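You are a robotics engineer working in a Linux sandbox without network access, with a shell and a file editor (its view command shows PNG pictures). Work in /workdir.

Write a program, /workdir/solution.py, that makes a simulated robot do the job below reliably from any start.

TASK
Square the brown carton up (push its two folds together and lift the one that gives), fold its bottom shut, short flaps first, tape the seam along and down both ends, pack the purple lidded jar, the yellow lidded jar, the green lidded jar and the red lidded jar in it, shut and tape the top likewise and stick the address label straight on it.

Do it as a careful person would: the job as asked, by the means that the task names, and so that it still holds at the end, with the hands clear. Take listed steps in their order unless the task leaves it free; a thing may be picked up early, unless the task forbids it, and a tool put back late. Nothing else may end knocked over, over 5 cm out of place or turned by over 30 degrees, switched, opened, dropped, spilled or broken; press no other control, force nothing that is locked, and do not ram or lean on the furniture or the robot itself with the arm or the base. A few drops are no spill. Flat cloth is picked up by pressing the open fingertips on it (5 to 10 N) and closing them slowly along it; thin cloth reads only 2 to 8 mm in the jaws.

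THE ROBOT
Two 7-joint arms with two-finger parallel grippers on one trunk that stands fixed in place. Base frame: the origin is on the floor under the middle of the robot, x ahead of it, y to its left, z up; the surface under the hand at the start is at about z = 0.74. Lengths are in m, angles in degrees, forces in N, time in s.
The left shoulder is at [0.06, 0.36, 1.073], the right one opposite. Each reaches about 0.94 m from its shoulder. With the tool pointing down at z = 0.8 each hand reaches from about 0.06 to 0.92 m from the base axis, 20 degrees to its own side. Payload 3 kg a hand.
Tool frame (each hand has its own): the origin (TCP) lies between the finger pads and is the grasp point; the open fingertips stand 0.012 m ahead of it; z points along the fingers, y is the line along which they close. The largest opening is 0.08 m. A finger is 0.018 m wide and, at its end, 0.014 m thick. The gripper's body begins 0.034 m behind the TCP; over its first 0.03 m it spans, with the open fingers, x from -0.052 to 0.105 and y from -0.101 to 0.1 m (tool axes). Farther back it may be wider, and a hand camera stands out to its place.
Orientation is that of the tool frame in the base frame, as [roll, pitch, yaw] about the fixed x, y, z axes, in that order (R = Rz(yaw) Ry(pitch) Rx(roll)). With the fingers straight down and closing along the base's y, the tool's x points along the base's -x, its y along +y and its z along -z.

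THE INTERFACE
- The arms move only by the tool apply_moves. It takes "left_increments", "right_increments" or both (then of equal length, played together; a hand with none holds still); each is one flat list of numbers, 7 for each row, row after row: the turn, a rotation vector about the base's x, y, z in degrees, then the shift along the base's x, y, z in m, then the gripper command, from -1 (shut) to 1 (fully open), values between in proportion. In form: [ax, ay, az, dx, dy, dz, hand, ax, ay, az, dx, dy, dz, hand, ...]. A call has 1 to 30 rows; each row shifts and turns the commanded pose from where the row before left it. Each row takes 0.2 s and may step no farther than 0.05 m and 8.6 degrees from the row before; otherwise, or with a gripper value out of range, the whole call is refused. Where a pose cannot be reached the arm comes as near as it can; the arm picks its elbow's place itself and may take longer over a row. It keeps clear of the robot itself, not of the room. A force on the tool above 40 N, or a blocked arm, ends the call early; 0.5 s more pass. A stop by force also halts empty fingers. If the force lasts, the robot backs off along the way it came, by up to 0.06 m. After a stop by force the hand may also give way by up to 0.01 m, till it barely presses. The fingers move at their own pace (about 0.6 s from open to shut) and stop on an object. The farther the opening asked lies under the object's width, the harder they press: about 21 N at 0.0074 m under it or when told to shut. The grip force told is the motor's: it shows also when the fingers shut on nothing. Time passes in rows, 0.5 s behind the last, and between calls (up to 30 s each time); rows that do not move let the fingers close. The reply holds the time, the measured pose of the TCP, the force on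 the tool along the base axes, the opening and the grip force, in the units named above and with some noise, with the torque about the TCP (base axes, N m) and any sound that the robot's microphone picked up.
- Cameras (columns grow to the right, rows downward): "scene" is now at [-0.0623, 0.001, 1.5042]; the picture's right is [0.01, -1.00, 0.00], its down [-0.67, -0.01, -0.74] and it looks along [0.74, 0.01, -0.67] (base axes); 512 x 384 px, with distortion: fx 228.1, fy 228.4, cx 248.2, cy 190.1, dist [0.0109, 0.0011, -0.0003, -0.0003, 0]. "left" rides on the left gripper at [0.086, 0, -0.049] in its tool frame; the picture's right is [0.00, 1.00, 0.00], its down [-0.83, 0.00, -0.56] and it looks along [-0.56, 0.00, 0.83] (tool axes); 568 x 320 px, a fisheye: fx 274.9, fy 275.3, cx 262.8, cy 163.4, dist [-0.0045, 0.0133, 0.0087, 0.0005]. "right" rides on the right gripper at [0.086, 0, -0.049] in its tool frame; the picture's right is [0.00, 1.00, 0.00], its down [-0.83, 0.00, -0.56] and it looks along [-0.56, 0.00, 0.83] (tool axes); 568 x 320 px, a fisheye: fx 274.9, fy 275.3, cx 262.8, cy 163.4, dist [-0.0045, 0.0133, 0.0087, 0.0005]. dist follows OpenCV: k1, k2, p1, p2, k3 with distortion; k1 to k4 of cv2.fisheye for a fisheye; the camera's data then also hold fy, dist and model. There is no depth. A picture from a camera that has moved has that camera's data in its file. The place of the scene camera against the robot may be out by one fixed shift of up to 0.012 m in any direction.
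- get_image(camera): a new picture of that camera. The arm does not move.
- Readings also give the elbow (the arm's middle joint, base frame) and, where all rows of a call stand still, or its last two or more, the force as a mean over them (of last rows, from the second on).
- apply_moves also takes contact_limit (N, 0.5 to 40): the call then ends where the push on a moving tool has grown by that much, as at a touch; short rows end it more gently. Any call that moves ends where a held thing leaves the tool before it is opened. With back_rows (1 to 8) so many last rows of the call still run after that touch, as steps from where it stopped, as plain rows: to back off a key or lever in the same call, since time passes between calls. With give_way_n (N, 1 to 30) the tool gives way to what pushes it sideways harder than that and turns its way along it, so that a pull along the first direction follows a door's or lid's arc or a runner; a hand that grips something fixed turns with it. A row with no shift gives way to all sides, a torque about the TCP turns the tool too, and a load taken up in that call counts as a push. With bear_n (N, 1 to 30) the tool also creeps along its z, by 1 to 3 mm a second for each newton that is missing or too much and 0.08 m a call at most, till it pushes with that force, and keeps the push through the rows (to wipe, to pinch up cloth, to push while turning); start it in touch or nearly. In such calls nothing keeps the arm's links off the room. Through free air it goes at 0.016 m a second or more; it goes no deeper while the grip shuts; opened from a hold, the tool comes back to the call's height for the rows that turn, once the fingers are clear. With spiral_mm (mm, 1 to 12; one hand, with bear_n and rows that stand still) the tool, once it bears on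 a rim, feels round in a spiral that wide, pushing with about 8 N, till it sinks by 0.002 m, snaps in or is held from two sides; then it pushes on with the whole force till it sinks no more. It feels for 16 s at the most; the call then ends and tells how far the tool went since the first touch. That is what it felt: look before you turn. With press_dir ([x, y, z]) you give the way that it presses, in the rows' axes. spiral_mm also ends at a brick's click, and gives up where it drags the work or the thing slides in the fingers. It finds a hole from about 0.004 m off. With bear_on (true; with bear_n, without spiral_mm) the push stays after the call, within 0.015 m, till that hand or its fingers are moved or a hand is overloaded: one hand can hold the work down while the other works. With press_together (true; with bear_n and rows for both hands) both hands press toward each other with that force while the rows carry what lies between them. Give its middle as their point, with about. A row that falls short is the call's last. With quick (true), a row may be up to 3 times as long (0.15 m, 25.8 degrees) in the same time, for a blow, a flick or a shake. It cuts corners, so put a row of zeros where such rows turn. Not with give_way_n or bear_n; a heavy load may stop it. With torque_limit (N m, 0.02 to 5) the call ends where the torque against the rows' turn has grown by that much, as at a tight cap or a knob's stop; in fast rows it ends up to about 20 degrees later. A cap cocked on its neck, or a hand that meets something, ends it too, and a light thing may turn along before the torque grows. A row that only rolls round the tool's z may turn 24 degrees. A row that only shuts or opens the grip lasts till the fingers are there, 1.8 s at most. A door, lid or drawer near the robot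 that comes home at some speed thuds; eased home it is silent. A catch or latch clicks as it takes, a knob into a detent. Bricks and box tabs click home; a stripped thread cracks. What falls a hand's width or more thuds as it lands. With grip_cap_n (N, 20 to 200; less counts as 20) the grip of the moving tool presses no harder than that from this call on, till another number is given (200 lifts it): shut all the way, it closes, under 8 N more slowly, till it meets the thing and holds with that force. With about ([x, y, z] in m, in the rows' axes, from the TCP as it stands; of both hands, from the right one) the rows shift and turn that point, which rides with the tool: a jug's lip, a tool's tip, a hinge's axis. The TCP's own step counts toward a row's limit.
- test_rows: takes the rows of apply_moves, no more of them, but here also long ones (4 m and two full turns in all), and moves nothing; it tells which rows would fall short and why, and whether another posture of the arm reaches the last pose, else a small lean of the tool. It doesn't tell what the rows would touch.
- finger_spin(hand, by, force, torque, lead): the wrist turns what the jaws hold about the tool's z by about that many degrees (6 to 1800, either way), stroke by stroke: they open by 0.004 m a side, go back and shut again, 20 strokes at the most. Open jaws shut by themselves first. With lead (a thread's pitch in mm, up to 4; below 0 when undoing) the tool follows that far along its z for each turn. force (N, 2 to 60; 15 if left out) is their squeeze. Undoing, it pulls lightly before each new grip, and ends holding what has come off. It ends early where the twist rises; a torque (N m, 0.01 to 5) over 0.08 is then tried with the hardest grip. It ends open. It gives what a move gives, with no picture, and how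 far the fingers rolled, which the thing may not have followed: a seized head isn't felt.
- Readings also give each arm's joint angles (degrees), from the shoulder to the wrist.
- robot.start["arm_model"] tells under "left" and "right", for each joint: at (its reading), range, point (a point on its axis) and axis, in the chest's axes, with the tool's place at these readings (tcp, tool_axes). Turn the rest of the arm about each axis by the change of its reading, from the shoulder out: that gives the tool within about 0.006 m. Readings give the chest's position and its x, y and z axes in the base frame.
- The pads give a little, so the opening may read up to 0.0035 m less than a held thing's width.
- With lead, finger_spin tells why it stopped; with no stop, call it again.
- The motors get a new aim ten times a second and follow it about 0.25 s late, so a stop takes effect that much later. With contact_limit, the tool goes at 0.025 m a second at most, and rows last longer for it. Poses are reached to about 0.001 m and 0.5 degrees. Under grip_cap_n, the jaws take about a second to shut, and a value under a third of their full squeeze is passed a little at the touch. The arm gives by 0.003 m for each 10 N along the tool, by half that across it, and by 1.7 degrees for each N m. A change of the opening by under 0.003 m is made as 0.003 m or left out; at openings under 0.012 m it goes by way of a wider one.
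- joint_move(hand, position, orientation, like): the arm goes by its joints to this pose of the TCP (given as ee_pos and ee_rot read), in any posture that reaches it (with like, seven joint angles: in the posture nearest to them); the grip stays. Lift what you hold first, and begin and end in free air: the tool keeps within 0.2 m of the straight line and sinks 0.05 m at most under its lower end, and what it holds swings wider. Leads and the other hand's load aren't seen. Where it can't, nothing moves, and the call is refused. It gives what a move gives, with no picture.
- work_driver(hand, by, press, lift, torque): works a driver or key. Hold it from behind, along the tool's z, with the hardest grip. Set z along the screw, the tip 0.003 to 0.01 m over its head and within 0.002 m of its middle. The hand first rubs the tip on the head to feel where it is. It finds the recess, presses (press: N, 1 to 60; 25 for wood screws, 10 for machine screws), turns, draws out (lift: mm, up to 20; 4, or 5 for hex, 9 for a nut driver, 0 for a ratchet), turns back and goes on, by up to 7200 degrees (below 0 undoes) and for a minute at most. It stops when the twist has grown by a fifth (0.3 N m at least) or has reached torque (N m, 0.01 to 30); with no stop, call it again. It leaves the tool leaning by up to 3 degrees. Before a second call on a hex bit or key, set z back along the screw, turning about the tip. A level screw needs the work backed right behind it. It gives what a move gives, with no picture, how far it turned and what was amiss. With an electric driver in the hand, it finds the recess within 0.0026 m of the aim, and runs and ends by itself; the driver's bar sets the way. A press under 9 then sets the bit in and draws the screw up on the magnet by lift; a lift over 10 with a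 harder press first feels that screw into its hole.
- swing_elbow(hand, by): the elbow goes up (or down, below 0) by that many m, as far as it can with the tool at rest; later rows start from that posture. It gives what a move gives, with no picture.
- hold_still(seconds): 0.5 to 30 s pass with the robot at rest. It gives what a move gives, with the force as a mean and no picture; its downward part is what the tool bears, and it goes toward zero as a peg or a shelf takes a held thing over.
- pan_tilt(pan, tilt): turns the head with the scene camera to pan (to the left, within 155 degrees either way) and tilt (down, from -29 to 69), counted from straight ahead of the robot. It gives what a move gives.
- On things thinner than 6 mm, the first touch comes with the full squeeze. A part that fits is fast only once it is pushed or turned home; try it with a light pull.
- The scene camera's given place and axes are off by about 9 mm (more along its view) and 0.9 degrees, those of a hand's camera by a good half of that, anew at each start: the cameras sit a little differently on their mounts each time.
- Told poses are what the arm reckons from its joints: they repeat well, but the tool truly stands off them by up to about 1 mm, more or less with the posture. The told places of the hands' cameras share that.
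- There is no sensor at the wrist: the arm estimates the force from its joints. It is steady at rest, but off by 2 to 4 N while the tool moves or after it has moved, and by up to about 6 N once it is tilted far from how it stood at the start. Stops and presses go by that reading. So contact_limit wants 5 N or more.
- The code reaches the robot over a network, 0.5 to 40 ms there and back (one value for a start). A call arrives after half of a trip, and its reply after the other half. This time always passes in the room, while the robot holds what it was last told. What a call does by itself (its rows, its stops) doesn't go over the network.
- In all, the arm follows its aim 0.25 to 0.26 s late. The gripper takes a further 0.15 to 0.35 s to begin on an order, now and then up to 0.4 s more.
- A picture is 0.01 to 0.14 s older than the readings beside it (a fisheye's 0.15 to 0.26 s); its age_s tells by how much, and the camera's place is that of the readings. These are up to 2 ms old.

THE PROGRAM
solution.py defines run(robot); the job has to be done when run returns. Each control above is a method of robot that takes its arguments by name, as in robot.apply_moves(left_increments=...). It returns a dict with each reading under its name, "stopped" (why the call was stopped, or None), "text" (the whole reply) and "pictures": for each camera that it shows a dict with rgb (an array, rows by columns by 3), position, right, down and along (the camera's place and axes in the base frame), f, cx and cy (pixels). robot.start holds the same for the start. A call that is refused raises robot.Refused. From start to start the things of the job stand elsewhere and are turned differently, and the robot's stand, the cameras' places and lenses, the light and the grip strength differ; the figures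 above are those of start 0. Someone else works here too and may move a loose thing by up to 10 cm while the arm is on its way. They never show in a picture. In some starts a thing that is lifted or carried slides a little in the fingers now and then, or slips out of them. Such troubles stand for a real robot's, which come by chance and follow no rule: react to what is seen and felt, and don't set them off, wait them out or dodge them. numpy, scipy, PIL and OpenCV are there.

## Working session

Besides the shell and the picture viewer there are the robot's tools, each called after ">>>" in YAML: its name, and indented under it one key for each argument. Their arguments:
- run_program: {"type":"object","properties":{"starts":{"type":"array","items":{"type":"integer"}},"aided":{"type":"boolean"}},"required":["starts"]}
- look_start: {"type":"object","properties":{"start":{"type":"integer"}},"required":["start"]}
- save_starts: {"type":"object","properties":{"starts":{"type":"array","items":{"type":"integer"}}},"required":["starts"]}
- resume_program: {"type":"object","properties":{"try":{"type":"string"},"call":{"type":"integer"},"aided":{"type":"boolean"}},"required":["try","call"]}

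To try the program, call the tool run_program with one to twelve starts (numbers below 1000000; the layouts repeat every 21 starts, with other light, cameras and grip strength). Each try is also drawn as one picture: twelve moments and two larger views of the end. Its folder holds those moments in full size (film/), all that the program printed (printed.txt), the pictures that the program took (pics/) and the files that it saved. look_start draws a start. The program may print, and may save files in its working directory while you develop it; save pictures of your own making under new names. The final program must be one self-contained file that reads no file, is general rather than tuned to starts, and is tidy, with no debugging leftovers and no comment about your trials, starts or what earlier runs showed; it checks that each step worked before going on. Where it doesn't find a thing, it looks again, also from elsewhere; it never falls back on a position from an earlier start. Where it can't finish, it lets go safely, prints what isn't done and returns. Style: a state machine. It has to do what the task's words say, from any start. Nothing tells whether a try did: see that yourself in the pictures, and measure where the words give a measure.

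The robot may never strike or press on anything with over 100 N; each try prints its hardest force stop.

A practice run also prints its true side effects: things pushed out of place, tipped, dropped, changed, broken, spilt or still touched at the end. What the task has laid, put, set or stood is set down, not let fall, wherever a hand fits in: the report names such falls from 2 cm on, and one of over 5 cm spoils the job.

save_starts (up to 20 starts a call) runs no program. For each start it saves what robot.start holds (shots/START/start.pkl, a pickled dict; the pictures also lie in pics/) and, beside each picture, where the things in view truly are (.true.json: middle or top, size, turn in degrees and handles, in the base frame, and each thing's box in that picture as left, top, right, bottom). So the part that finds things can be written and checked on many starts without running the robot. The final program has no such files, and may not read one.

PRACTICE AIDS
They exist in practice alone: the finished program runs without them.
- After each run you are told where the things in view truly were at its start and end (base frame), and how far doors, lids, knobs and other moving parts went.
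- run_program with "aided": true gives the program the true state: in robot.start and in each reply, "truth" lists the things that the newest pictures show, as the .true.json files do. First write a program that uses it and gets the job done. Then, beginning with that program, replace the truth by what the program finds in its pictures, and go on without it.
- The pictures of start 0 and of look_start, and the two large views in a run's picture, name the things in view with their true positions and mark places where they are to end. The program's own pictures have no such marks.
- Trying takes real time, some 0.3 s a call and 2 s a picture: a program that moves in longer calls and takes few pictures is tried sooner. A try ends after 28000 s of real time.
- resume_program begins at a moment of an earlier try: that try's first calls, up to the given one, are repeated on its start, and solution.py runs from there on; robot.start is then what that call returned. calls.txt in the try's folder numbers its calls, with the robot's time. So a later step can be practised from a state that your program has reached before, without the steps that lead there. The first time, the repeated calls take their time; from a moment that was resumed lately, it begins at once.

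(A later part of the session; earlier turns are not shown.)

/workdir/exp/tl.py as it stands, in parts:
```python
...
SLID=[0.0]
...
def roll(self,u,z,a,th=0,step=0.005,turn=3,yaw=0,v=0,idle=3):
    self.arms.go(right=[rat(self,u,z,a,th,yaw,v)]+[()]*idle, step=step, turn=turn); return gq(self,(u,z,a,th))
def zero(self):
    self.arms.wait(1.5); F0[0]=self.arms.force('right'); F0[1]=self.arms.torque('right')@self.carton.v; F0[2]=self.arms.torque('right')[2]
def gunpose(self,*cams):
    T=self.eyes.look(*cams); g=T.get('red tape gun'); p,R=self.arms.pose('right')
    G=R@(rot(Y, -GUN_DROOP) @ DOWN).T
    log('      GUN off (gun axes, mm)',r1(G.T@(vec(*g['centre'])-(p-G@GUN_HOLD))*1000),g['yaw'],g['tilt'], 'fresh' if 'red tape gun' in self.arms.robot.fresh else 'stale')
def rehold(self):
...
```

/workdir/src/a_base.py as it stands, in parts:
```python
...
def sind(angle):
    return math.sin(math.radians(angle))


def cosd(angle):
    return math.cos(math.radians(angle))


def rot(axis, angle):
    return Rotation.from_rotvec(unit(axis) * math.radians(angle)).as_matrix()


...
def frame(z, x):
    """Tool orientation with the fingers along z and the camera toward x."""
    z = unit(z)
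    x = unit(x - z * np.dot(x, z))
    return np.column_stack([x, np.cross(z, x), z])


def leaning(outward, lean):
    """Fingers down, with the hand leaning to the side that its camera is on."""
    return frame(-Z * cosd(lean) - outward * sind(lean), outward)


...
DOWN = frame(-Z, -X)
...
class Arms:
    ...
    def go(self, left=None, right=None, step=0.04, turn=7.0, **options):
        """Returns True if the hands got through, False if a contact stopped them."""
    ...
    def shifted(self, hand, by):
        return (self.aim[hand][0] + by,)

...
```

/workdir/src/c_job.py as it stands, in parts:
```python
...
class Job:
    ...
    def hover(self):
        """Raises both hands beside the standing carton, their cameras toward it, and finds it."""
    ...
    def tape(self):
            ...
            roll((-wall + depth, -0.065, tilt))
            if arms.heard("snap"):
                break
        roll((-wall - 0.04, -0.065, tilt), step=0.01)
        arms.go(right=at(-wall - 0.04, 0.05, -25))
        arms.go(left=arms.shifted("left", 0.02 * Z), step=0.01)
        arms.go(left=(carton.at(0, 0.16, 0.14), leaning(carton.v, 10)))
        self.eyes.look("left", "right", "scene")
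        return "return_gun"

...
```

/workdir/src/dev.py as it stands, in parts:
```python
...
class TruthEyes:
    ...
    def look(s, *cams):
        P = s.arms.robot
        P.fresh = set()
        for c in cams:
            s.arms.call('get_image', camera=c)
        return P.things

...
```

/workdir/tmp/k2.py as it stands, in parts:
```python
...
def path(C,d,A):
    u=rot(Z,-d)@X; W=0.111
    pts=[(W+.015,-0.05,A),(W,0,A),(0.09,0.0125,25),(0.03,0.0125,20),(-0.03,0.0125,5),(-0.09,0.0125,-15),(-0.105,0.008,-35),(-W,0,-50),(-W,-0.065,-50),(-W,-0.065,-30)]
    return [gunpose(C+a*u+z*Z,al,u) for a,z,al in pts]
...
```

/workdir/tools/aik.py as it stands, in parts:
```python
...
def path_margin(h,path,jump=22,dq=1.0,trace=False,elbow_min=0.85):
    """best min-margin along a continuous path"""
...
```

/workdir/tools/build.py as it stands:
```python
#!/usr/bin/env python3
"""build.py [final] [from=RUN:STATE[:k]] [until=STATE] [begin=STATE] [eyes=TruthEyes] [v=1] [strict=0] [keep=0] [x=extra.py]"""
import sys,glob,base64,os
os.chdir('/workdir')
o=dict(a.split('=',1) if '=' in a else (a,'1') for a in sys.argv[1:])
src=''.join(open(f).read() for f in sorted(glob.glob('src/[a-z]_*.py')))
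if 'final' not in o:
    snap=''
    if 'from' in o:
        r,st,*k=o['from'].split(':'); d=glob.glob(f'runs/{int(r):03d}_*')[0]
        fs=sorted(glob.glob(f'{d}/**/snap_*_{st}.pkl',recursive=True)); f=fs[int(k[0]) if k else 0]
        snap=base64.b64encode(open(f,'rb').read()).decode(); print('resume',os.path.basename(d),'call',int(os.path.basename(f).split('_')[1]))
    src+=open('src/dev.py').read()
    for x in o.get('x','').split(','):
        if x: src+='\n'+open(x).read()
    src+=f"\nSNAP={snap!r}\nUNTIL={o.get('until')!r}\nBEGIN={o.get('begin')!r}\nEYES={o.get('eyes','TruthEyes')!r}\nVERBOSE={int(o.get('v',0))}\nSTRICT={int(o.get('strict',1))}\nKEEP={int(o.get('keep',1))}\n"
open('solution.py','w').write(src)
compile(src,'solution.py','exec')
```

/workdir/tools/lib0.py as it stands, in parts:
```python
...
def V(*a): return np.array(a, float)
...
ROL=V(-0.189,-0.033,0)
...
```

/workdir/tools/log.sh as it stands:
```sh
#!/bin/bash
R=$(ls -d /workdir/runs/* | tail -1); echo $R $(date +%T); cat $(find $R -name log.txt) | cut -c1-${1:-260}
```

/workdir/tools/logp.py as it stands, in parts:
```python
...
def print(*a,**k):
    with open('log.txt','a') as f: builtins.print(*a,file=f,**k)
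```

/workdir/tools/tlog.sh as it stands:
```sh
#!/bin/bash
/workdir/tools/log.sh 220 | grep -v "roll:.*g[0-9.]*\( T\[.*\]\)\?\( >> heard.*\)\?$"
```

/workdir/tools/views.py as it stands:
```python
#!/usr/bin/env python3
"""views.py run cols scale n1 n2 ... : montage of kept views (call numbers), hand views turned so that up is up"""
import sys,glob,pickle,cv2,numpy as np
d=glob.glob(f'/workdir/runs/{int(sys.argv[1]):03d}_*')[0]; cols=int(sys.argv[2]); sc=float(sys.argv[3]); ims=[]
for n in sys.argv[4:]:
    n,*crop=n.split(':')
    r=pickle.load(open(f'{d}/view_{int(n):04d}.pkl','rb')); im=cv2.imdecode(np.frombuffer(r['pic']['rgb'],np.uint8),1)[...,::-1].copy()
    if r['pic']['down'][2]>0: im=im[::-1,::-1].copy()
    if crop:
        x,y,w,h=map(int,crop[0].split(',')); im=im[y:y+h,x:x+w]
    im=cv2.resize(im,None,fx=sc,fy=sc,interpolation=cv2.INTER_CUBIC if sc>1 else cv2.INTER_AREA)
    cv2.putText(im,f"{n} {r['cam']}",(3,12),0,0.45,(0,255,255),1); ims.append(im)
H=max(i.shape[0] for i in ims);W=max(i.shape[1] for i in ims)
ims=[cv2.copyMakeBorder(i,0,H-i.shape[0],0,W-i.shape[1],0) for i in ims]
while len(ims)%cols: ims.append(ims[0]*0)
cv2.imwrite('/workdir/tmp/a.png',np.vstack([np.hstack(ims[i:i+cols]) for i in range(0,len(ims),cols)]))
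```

```bash
cd /workdir; tools/tlog.sh
```

```text
/workdir/runs/042_start0 23:22:45
== tape (after call 124)
125 t211 tape:867 |R [650,-323,1119] F[-0.5,-0.3,-7.2] g22.1
126 t214 tape:869 |R [842,-138,1034] F[0.1,-2.1,-6.7] g22.1
      (116, -55, 12, 0) Fu 0.4 Fv -0.6 Fz -6.4 Tv -0.12 gap 22.1 err 1.5 -2.3 q[-26, 56, 50, 77, 46, 46, 86] 
128 t218 zero:851 |L [595,-65,927] F[-2.2,2.2,21.8] g48.9 |R [835,-135,1034] F[0.4,-0.4,-6.4] g22.1
      GUN off (gun axes, mm) [0.3, 1.1, 0.7] 161.0 90 fresh
      (108, -55, 12, 0) Fu 1.7 Fv -0.0 Fz 0.3 Tv -0.23 gap 22.1 err 2.3 -2.1 q[-27, 55, 51, 79, 47, 45, 85] 
      (108, -55, 12, 5) Fu 2.1 Fv 0.1 Fz -1.2 Tv -0.66 gap 23.1 err 3.3 -1.8 q[-27, 54, 50, 79, 48, 45, 89] 
      (108, -55, 12, 10) Fu 3.3 Fv 1.2 Fz -0.3 Tv -0.61 gap 24.7 err 3.5 -2.1 q[-26, 54, 50, 79, 49, 45, 93] 
      (108, -55, 12, 14) Fu 1.6 Fv 2.0 Fz 0.2 Tv -0.78 gap 26.5 err 3.5 -2.1 q[-26, 54, 49, 79, 49, 46, 97] 
      (108, -55, 12, 18) Fu 2.7 Fv -0.2 Fz 1.1 Tv -0.93 gap 28.1 err 3.9 -2.3 q[-26, 54, 49, 79, 50, 46, 101] 
      (108, -55, 12, 21) Fu 1.9 Fv -0.4 Fz 0.7 Tv -1.02 gap 29.4 err 4.0 -2.0 q[-26, 53, 48, 79, 50, 46, 103] 
      (108, -55, 12, 24) Fu 3.8 Fv -0.9 Fz 0.3 Tv -0.96 gap 30.7 err 4.3 -1.8 q[-25, 53, 48, 79, 51, 46, 106] 
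137 t229 roll:849 |R [830,-135,1034] F[5.8,-2.7,-4.5] g32.2 q[-25,53,47,79,52,46,109] T[-0.36,-1.17,-0.16]
      (108, -55, 12, 27) Fu 5.8 Fv -0.6 Fz 1.9 Tv -1.10 gap 32.2 err 4.4 -2.1 q[-25, 53, 47, 79, 52, 46, 109] 
138 t231 roll:849 |R [830,-135,1058] F[6.2,-1.4,-6.9] g33.8 q[-25,51,47,79,52,47,113] T[-0.33,-1.33,-0.24] >> heard: rip
      (108, -30, 12, 30) Fu 5.8 Fv 0.7 Fz -0.5 Tv -1.25 gap 33.8 err 4.2 -3.0 q[-25, 51, 47, 79, 52, 47, 113] heard: rip
139 t234 roll:849 |R [830,-135,1086] F[5.3,-2.9,-8.3] g34.8 q[-24,48,45,78,54,49,117] T[-0.14,-1.26,-0.26] >> heard: rip
      (108, -4, 12, 32) Fu 5.4 Fv -1.0 Fz -1.9 Tv -1.13 gap 34.8 err 4.9 -1.8 q[-24, 48, 45, 78, 54, 49, 117] heard: rip
      (108, 6, 12, 13.5) Fu -0.1 Fv 0.5 Fz 1.3 Tv -0.48 gap 27.0 err 2.3 -2.7 q[-25, 48, 47, 78, 52, 49, 101] 
      (108, 20, 12, 0) Fu 0.2 Fv 2.1 Fz 0.0 Tv -0.08 gap 22.1 err 1.8 -2.5 q[-25, 47, 48, 77, 50, 49, 90] 
      GUN off (gun axes, mm) [14.4, 1.1, 0.3] 150.0 93 fresh
      (90, 26, 12, 0) Fu 3.9 Fv 1.9 Fz 3.6 Tv -0.64 gap 22.9 err 3.7 -1.2 q[-28, 44, 50, 82, 53, 48, 88] heard: rip
== top (after call 143)
```

```bash
cd /workdir; cat > exp/t6.py <<'E'
def top(self):
    arms, carton, at = self.arms, self.carton, self.roller_at
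    SLID[0]=0.014
    roll(self,100,20,12); roll(self,90,20,12); zero(self)
    for z in (14,12,10,8): roll(self,90,z,12)
    roll(self,20,8,12)
    rehold(self)
    for p in ((-20,8,0),(-60,8,-15),(-94,8,-30),(-104,6,-45),(-109,1,-62),(-109,-6,-76)): roll(self,*p,step=0.006)
    return 'near'
Job.top=top
def near(self):
    SLID[0]=0.014
    for p in ((-107,-8,-78),(-105,-12,-78),(-104,-35,-78),(-103,-60,-78)): roll(self,*p)
    gunpose(self,'scene')
    return 'cut'
Job.near=near
def cut(self):
    SLID[0]=0.014
    for a in (-70,-60,-50,-45,-40,-35,-30):
        if 'snap' in roll(self,-109,-60,a): break
    arms,carton=self.arms,self.carton
    roll(self,-150,-60,a); roll(self,-150,50,-25,step=0.02)
    arms.go(left=arms.shifted("left", 0.02 * Z), step=0.01)
    arms.go(left=(carton.at(0, 0.16, 0.14), leaning(carton.v, 10)))
    return 'return_gun'
Job.cut=cut
E
tools/build.py from=42:top until=turn_over x=exp/tl.py,exp/t6.py,exp/ends.py; cat > exp/ends.py <<'E'
def ends(self):
    c=self.carton
    self.arms.go(left=(c.at(-0.14,0.03,0.1),leaning(-c.u,10)),right=(c.at(0.13,-0.03,0.1),leaning(c.u,0)))
    self.eyes.look('left','right')
    self.hover()
_r=Job.return_gun
def return_gun(self):
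    s=_r(self); ends(self); return s
Job.return_gun=return_gun
E
tools/build.py from=42:top until=turn_over x=exp/tl.py,exp/t6.py,exp/ends.py
```

```text
resume 042_start0 call 143
resume 042_start0 call 143
```

>>> resume_program:
  try: "042_start0"
  call: 143
  aided: true

```text
start 0: the program ran to its end; ended at 345 s after 53 calls; force stops 0; side effects: none; picture: runs/043_start0/film.png
truly, at the start (base frame, m): brown carton middle [0.713, 0.023, 0.742], turned -82.0 degrees; purple lidded jar middle [0.771, 0.291, 0.782], turned -103.0 degrees; brown carton inside top [0.669, 0.017, 0.813], turned -82.0 degrees; yellow lidded jar middle [0.763, 0.201, 0.782], turned -85.0 degrees; green lidded jar middle [0.857, 0.283, 0.782], turned -90.0 degrees; red lidded jar middle [0.849, 0.193, 0.782], turned -107.0 degrees; address label middle [0.826, -0.281, 0.815], turned -85.0 degrees; brown carton back bottom flap middle [0.646, -0.127, 0.751], turned to 0.0 degrees (shut 90.0, open 0.0); brown carton back wall middle [0.732, -0.115, 0.751], turned to 178.0 degrees (shut 90.0, open 0.0); label feeder middle [0.852, -0.278, 0.777], turned -85.0 degrees; brown carton back top flap middle [0.817, -0.104, 0.751], turned to 0.0 degrees (shut 90.0, open 0.0); brown carton front bottom flap middle [0.627, 0.012, 0.742], turned to 0.0 degrees (shut 90.0, open 0.0); red tape gun middle [0.762, -0.451, 0.769], turned 14.0 degrees; brown carton left bottom flap middle [0.628, 0.037, 0.748], turned to 0.0 degrees (shut 90.0, open 0.0)
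truly, at the end (base frame, m): brown carton middle [0.631, -0.15, 0.861], turned -17.0 degrees; purple lidded jar middle [0.771, 0.291, 0.782], turned -103.0 degrees; brown carton inside top [0.652, -0.081, 0.906], turned -17.0 degrees; yellow lidded jar middle [0.763, 0.201, 0.782], turned -85.0 degrees; green lidded jar middle [0.857, 0.283, 0.782], turned -90.0 degrees; red lidded jar middle [0.849, 0.193, 0.782], turned -107.0 degrees; address label middle [0.826, -0.281, 0.815], turned -85.0 degrees; brown carton front bottom flap middle [0.641, -0.116, 0.912], turned to 90.3 degrees (shut 90.0, open 0.0); brown carton back bottom flap middle [0.668, -0.048, 0.912], turned to 90.3 degrees (shut 90.0, open 0.0); brown carton left bottom flap middle [0.595, -0.066, 0.908], turned to 90.0 degrees (shut 90.0, open 0.0); brown carton right bottom flap middle [0.714, -0.098, 0.908], turned to 90.0 degrees (shut 90.0, open 0.0); brown carton back wall middle [0.678, -0.014, 0.861], turned to 92.6 degrees (shut 90.0, open 0.0); brown carton left wall middle [0.562, -0.054, 0.861], turned to 87.4 degrees (shut 90.0, open 0.0); brown carton right wall middle [0.747, -0.11, 0.861], turned to 87.4 degrees (shut 90.0, open 0.0); brown carton front top flap middle [0.631, -0.15, 0.775], turned to 0.5 degrees (shut 90.0, open 0.0); brown carton back top flap middle [0.678, -0.015, 0.775], turned to 0.6 degrees (shut 90.0, open 0.0)
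truly, parts that move: brown carton back bottom flap turns from 90 (shut) to 0 (open) degrees: 0 at the start, 0 to 90.3 on the way, 90.3 at the end; brown carton back wall turns from 90 (shut) to 0 (open) degrees: 178 at the start, 92.5 to 178 on the way, 92.6 at the end; brown carton back top flap turns from 90 (shut) to 0 (open) degrees: 0 at the start, -0.4 to 0.6 on the way, 0.6 at the end; brown carton front bottom flap turns from 90 (shut) to 0 (open) degrees: 0 at the start, 0 to 90.3 on the way, 90.3 at the end; brown carton left bottom flap turns from 90 (shut) to 0 (open) degrees: 0 at the start, 0 to 90 on the way, 90 at the end; brown carton left wall turns from 90 (shut) to 0 (open) degrees: 87.5 at the start, 87.4 to 87.5 on the way, 87.4 at the end; brown carton left top flap turns from 90 (shut) to 0 (open) degrees: 0 at the start, 0 to 0 on the way, 0 at the end; brown carton front top flap turns from 90 (shut) to 0 (open) degrees: 1.7 at the start, 0.5 to 1.8 on the way, 0.5 at the end
```

```bash
cd /workdir; tools/tlog.sh; ls runs/043*/view*
```

```text
/workdir/runs/043_start0 23:26:51
== top (after call 143)
      (100, 20, 12, 0) Fu -2.5 Fv -0.0 Fz -6.3 Tv -0.29 gap 22.1 err 1.9 -2.5 q[-26, 46, 48, 78, 51, 50, 91] 
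      (90, 20, 12, 0) Fu 0.9 Fv 1.1 Fz -4.7 Tv -0.03 gap 22.1 err 1.6 -2.3 q[-27, 44, 49, 81, 52, 49, 90] 
146 t246 zero:851 |L [595,-65,927] F[-2.1,2.1,21.7] g49.1 |R [814,-128,1122] F[0.9,0.4,-4.6] g22.1
      (90, 14, 12, 0) Fu -0.9 Fv -1.6 Fz 7.2 Tv 0.29 gap 22.1 err 2.0 -0.2 q[-27, 44, 49, 81, 52, 49, 90] 
      (90, 12, 12, 0) Fu -1.1 Fv -2.0 Fz 8.7 Tv 0.31 gap 22.1 err 1.7 1.0 q[-27, 44, 49, 81, 52, 49, 90] 
      (90, 10, 12, 0) Fu -0.7 Fv -1.1 Fz 9.5 Tv 0.44 gap 22.4 err 1.4 1.4 q[-27, 44, 49, 81, 53, 49, 90] 
      (90, 8, 12, 0) Fu -0.2 Fv -1.6 Fz 7.8 Tv 0.40 gap 22.6 err 1.6 0.6 q[-27, 45, 49, 81, 53, 49, 90] 
      (20, 8, 12, 0) Fu 0.7 Fv 0.2 Fz 5.4 Tv 0.37 gap 22.9 err 1.1 -0.2 q[-36, 36, 57, 99, 62, 44, 82] heard: rip, rip, rip
152 t256 rehold:860 |L [595,-63,932] F[1.6,0.5,-4.7] g49.9
153 t260 rehold:861 |L [689,-33,939] F[0.7,-0.3,-3.0] g49.9
154 t261 press_down:460 |L [688,-33,931] F[0.6,0.5,-1.2] g49.9
155 t262 press_down:460 |L [688,-33,928] F[-3.1,2.1,8.0] g49.9
156 t263 press_down:460 |L [688,-33,928] F[-6.5,3.2,19.1] g49.9
      (-20, 8, 0, 0) Fu -0.3 Fv -0.7 Fz 9.8 Tv 0.39 gap 23.9 err 1.3 0.1 q[-48, 23, 70, 115, 78, 39, 62] heard: rip, rip
      (-60, 8, -15, 0) Fu -0.1 Fv -0.7 Fz 11.2 Tv -0.06 gap 22.1 err 0.1 1.8 q[-80, 16, 108, 130, 98, 33, 35] heard: rip
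      (-94, 8, -30, 0) Fu -0.1 Fv 0.4 Fz 5.4 Tv -0.33 gap 22.4 err 1.0 -1.5 q[-88, 24, 124, 140, 122, 23, -2] heard: rip, rip
      (-104, 6, -45, 0) Fu -1.9 Fv -0.7 Fz 0.5 Tv 0.14 gap 22.1 err 0.8 -2.5 q[-98, 23, 136, 147, 144, 28, -33] 
161 t282 roll:849 |R [394,0,1036] F[0.9,-0.1,-6.1] g22.4 q[-98,19,140,156,159,42,-62]
      (-109, 1, -62, 0) Fu 0.1 Fv -0.5 Fz -1.5 Tv 0.16 gap 22.4 err 0.7 -3.2 q[-98, 19, 140, 156, 159, 42, -62] 
162 t286 roll:849 |R [370,7,986] F[-0.4,1.0,-2.3] g22.4 q[-70,18,111,161,163,56,-85]
      (-109, -6, -76, 0) Fu -1.4 Fv 0.2 Fz 2.3 Tv 0.27 gap 22.4 err 0.7 -2.4 q[-70, 18, 111, 161, 163, 56, -85] 
== near (after call 162)
163 t287 roll:849 |R [369,7,977] F[-1.2,2.8,-5.1] g22.4 q[-66,16,107,161,164,60,-87]
      (-107, -8, -78, 0) Fu -2.7 Fv 1.7 Fz -0.5 Tv 0.19 gap 22.4 err 0.6 -2.9 q[-66, 16, 107, 161, 164, 60, -87] 
164 t288 roll:849 |R [370,7,973] F[-2.2,2.1,-5.1] g22.4 q[-65,15,106,161,164,61,-86]
      (-105, -12, -78, 0) Fu -3.5 Fv 0.7 Fz -0.5 Tv 0.39 gap 22.4 err -0.6 -2.4 q[-65, 15, 106, 161, 164, 61, -86] 
165 t291 roll:849 |R [371,6,950] F[-2.4,-0.8,-4.8] g22.4 q[-45,11,86,161,164,66,-83] >> heard: rip
      (-104, -35, -78, 0) Fu -2.8 Fv -2.1 Fz -0.2 Tv 0.43 gap 22.4 err 0.2 -3.3 q[-45, 11, 86, 161, 164, 66, -83] heard: rip
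166 t293 roll:849 |R [372,6,924] F[-3.2,1.9,-5.2] g22.6 q[-32,21,70,160,160,68,-92]
      (-103, -60, -78, 0) Fu -4.4 Fv 0.2 Fz -0.6 Tv 0.30 gap 22.6 err 0.1 -3.4 q[-32, 21, 70, 160, 160, 68, -92] 
      GUN off (gun axes, mm) [11.4, -2.3, 3.4] -18.0 90 fresh
== cut (after call 167)
168 t295 roll:849 |R [379,4,951] F[-0.3,-0.9,-5.4] g22.6 q[-49,15,88,159,161,61,-79]
      (-109, -60, -70, 0) Fu -0.8 Fv -1.6 Fz -0.8 Tv 0.23 gap 22.6 err 1.0 -3.1 q[-49, 15, 88, 159, 161, 61, -79] 
169 t298 roll:849 |R [399,-2,980] F[-2.1,0.1,-7.3] g22.6 q[-63,24,99,156,158,47,-74]
      (-109, -60, -60, 0) Fu -2.8 Fv -1.2 Fz -2.7 Tv 0.03 gap 22.6 err 1.1 -3.0 q[-63, 24, 99, 156, 158, 47, -74] 
170 t301 roll:849 |R [422,-9,1005] F[-1.8,-2.5,-7.3] g22.6 q[-67,31,102,151,154,36,-64]
      (-109, -60, -50, 0) Fu -1.7 Fv -3.6 Fz -2.7 Tv 0.14 gap 22.6 err 0.7 -4.0 q[-67, 31, 102, 151, 154, 36, -64] 
      (-109, -60, -45, 0) Fu -2.4 Fv -1.4 Fz -3.1 Tv 0.09 gap 22.6 err 1.1 -3.7 q[-67, 34, 101, 148, 152, 30, -60] 
      (-109, -60, -40, 0) Fu -1.3 Fv -2.7 Fz -2.6 Tv 0.03 gap 22.6 err 0.9 -2.7 q[-66, 38, 100, 145, 149, 25, -55] 
      (-109, -60, -35, 0) Fu -4.3 Fv 1.2 Fz -2.3 Tv 0.30 gap 22.6 err -0.2 -2.9 q[-65, 41, 99, 141, 146, 19, -50] 
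      (-109, -60, -30, 0) Fu -10.1 Fv -0.4 Fz 6.0 Tv 0.38 gap 23.4 err -1.9 -1.3 q[-63, 46, 98, 138, 143, 14, -45] 
      (-150, -60, -30, 0) Fu -0.1 Fv -1.6 Fz -0.8 Tv 0.04 gap 23.1 err 0.4 -3.5 q[-66, 42, 103, 143, 150, 17, -48] 
      (-150, 50, -25, 0) Fu -2.0 Fv -1.0 Fz -1.0 Tv 0.01 gap 22.1 err 0.1 -3.2 q[-72, 44, 118, 133, 144, 0, -29] heard: snap
177 t315 cut:887 |L [689,-33,938] F[-0.1,0.0,-2.3] g49.9
178 t318 cut:888 |L [700,72,1055] F[1.2,-0.7,-2.6] g49.9
== return_gun (after call 178)
179 t321 return_gun:529 |R [600,-323,1117] F[-0.7,0.2,-6.5] g22.1
180 t326 return_gun:530 |R [719,-481,1013] F[1.5,1.0,-6.7] g22.1
181 t328 return_gun:531 |R [719,-480,794] F[0.7,-3.3,-0.7] g22.1
182 t329 return_gun:532 |R [719,-481,764] F[-0.7,-0.4,2.4] g22.1
183 t331 return_gun:533 |R [719,-480,763] F[0.9,-1.8,1.1] g49.9
184 t333 return_gun:534 |R [600,-382,997] F[-0.8,-1.0,0.5] g49.9
   SEEN red tape gun [0.774, -0.45, 0.769] 13.0 0
186 t334 hover:286 |L [700,72,1055] F[1.5,0.4,-1.7] g49.9 |R [600,-382,1050] F[1.2,-2.1,-1.5] g49.9
187 t337 hover:287 |L [651,14,1055] F[1.6,0.6,-2.8] g80.1 |R [599,-160,1050] F[1.2,-2.2,0.1] g80.1
   CARTON [654.5, -82.0, 861.0] yaw -16.8 skew -2.2 tilt 90 {'left': 90, 'right': 90, 'near': 90, 'far': 90}
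190 t340 ends:894 |L [528,-14,1014] F[2.9,1.2,-2.8] g80.1 |R [770,-150,1010] F[-0.2,-0.7,0.7] g80.1
193 t341 hover:286 |L [528,-14,1055] F[1.6,-0.2,-2.1] g80.1 |R [770,-151,1050] F[1.3,-1.4,1.5] g80.1
194 t345 hover:287 |L [650,12,1055] F[0.2,0.0,-3.7] g80.1 |R [600,-162,1050] F[1.6,-1.7,0.4] g80.1
   CARTON [654.5, -82.0, 861.0] yaw -16.8 skew -2.2 tilt 90 {'left': 90, 'right': 90, 'near': 90, 'far': 90}
== turn_over (after call 196)
runs/043_start0/view_0167.pkl
runs/043_start0/view_0185.pkl
runs/043_start0/view_0188.pkl
runs/043_start0/view_0189.pkl
runs/043_start0/view_0191.pkl
runs/043_start0/view_0192.pkl
runs/043_start0/view_0195.pkl
runs/043_start0/view_0196.pkl
```

```bash
cd /workdir; python3 tools/views.py 43 2 1.4 191 192 188 189
```

```text
(no output)
```

View /workdir/tmp/a.png

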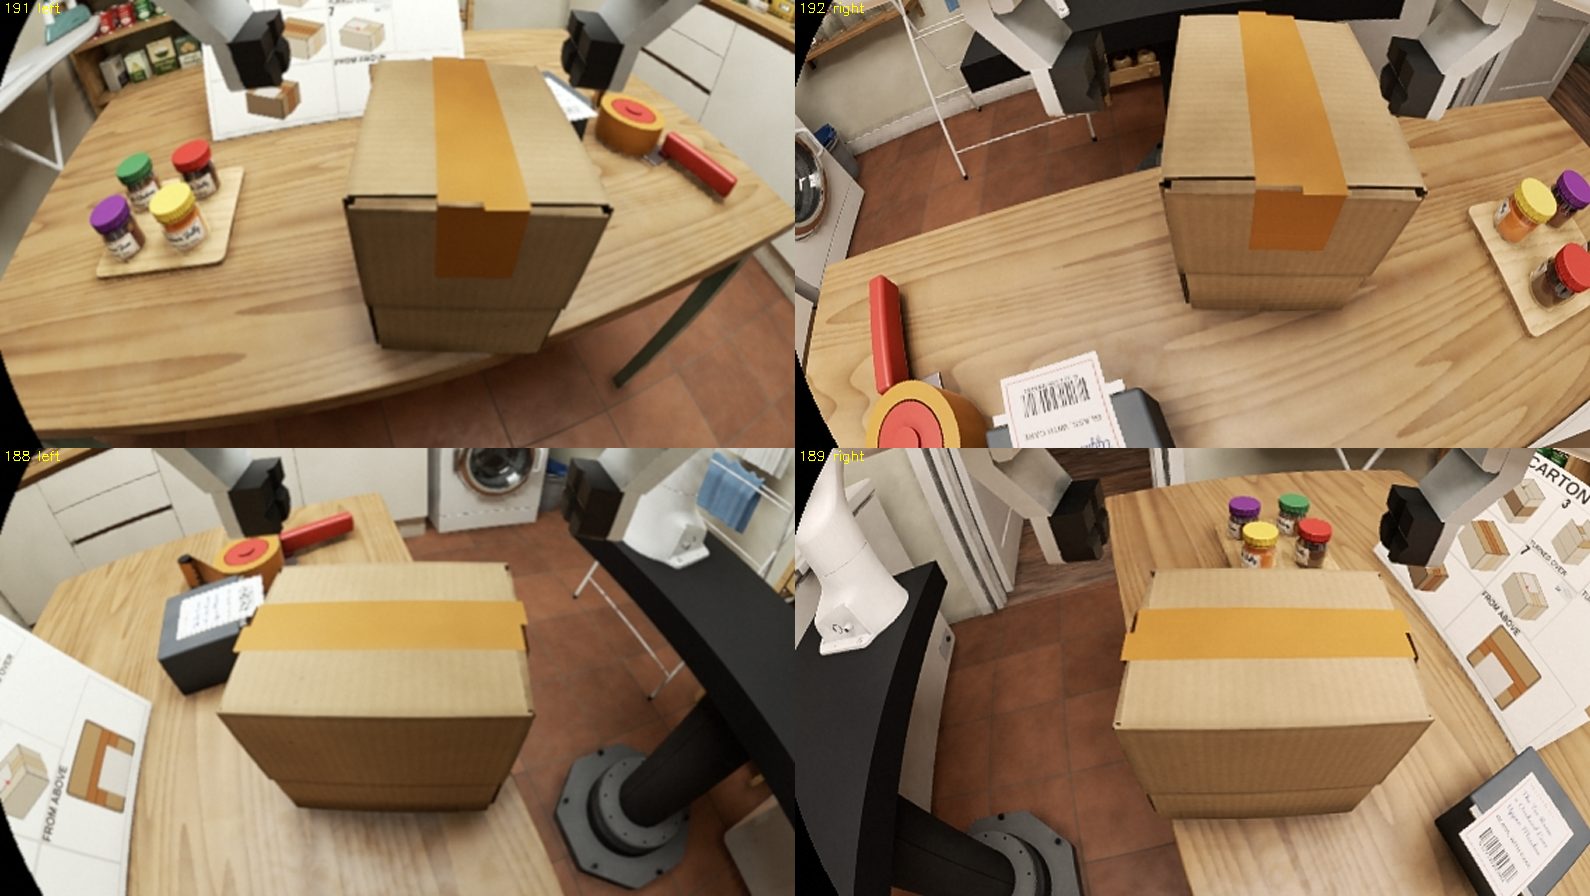

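```bash
cd /workdir
cat > tmp/k6.py <<'E'
import sys; sys.path.insert(0,'tools')
from aik import *
np.set_printoptions(precision=0,suppress=True,linewidth=200)
HOLD=V(-0.056,-0.017,-0.003);ROL=V(0.141,-0.05,0)
def mk(C,d,way,droop=16):
    u=rot(Z,-d)@X; v=np.cross(Z,u)
    def at(uu,z,a,th):
        g=frame(-v,-(Z*cosd(a)+u*sind(a))); return C+uu*u+z*Z+g@(HOLD-ROL),g@rot(Y,-droop)@DOWN@rot(Z,th)
    P=[]
    for a,b in zip(way,way[1:]):
        a,b=np.array(a),np.array(b); n=int(max(abs(b-a)[:2].max()/0.012,abs(b-a)[2:].max()/3))+1
        P+=[at(*(a+(b-a)*i/n)) for i in range(n)]
    return P+[at(*way[-1])]
far=lambda A:[(0.125,0.04,A,0),(0.125,-0.05,A,0),(0.108,-0.05,A,16),(0.108,0.0,A,24),(0.108,0.02,A,0),(0.09,0.01,A,0),(0.02,0.01,5,0)]
near=lambda A:[(0.02,0.01,5,0),(-0.05,0.01,-15,0),(-0.095,0.01,-30,0),(-0.108,0,A,0),(-0.103,-0.055,A,0),(-0.14,-0.055,-55,0),(-0.14,0.05,-30,0)]
ds=(0,4,8,12,15,18)
print('             ',' '.join(f'{d:11d}' for d in ds))
for x in (0.64,0.66):
 for y in (-0.05,-0.08,-0.11):
  for z in (0.9133,0.8446):
    C=V(x,y,z)
    print(f'{x} {y:6.2f} {z:.2f}',' '.join('%2.0f/%2.0f/%2.0f/%2.0f'%tuple(max(0,path_margin('right',mk(C,d,w),dq=2.0)) for w in (far(3),far(10),near(-76),near(-82))) for d in ds),flush=True)
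E
time python3 tmp/k6.py
```

```text
                        0           4           8          12          15          18
0.64  -0.05 0.91 20/ 8/18/17 20/10/16/16 22/12/14/14 24/14/ 6/ 6 24/14/ 0/ 0 24/16/ 0/ 0
0.64  -0.05 0.84 26/14/19/18 26/16/20/19 28/18/18/18 30/20/11/11 30/22/ 5/ 5 32/22/ 0/ 0
0.64  -0.08 0.91 20/10/16/15 22/12/16/16 22/14/14/14 24/14/11/11 24/16/ 4/ 4 26/16/ 0/ 0
0.64  -0.08 0.84 26/16/16/16 28/18/18/17 30/20/18/17 30/20/15/15 32/22/ 9/ 9 32/24/ 3/ 3
0.64  -0.11 0.91 22/10/10/10 22/12/15/14 24/14/13/13 24/16/11/12 26/16/ 9/ 9 26/18/ 2/ 2
0.64  -0.11 0.84 28/16/12/12 28/18/15/15 30/20/16/16 30/22/16/16 32/22/14/14 32/24/ 8/ 8
0.66  -0.05 0.91 16/ 0/21/19 18/ 6/19/19 20/10/17/17 20/10/ 8/ 9 22/12/ 2/ 2 22/14/ 0/ 0
0.66  -0.05 0.84 22/ 0/21/20 24/12/22/21 26/14/21/21 28/18/13/13 28/18/ 7/ 7 30/20/ 1/ 1
0.66  -0.08 0.91 18/ 0/18/17 20/ 8/18/18 20/10/17/17 22/12/13/13 22/14/ 6/ 6 24/14/ 0/ 0
0.66  -0.08 0.84 24/ 0/18/18 26/14/20/19 26/16/20/20 28/18/18/18 30/20/12/12 30/20/ 5/ 5
0.66  -0.11 0.91 18/ 0/12/12 20/10/17/16 22/12/16/16 22/12/14/14 24/14/11/11 24/14/ 4/ 4
0.66  -0.11 0.84 24/ 7/15/14 26/14/18/17 28/16/18/18 28/18/18/18 30/20/16/16 30/22/10/10
real	0m27.926s
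user	0m27.281s
sys	0m0.715s
```

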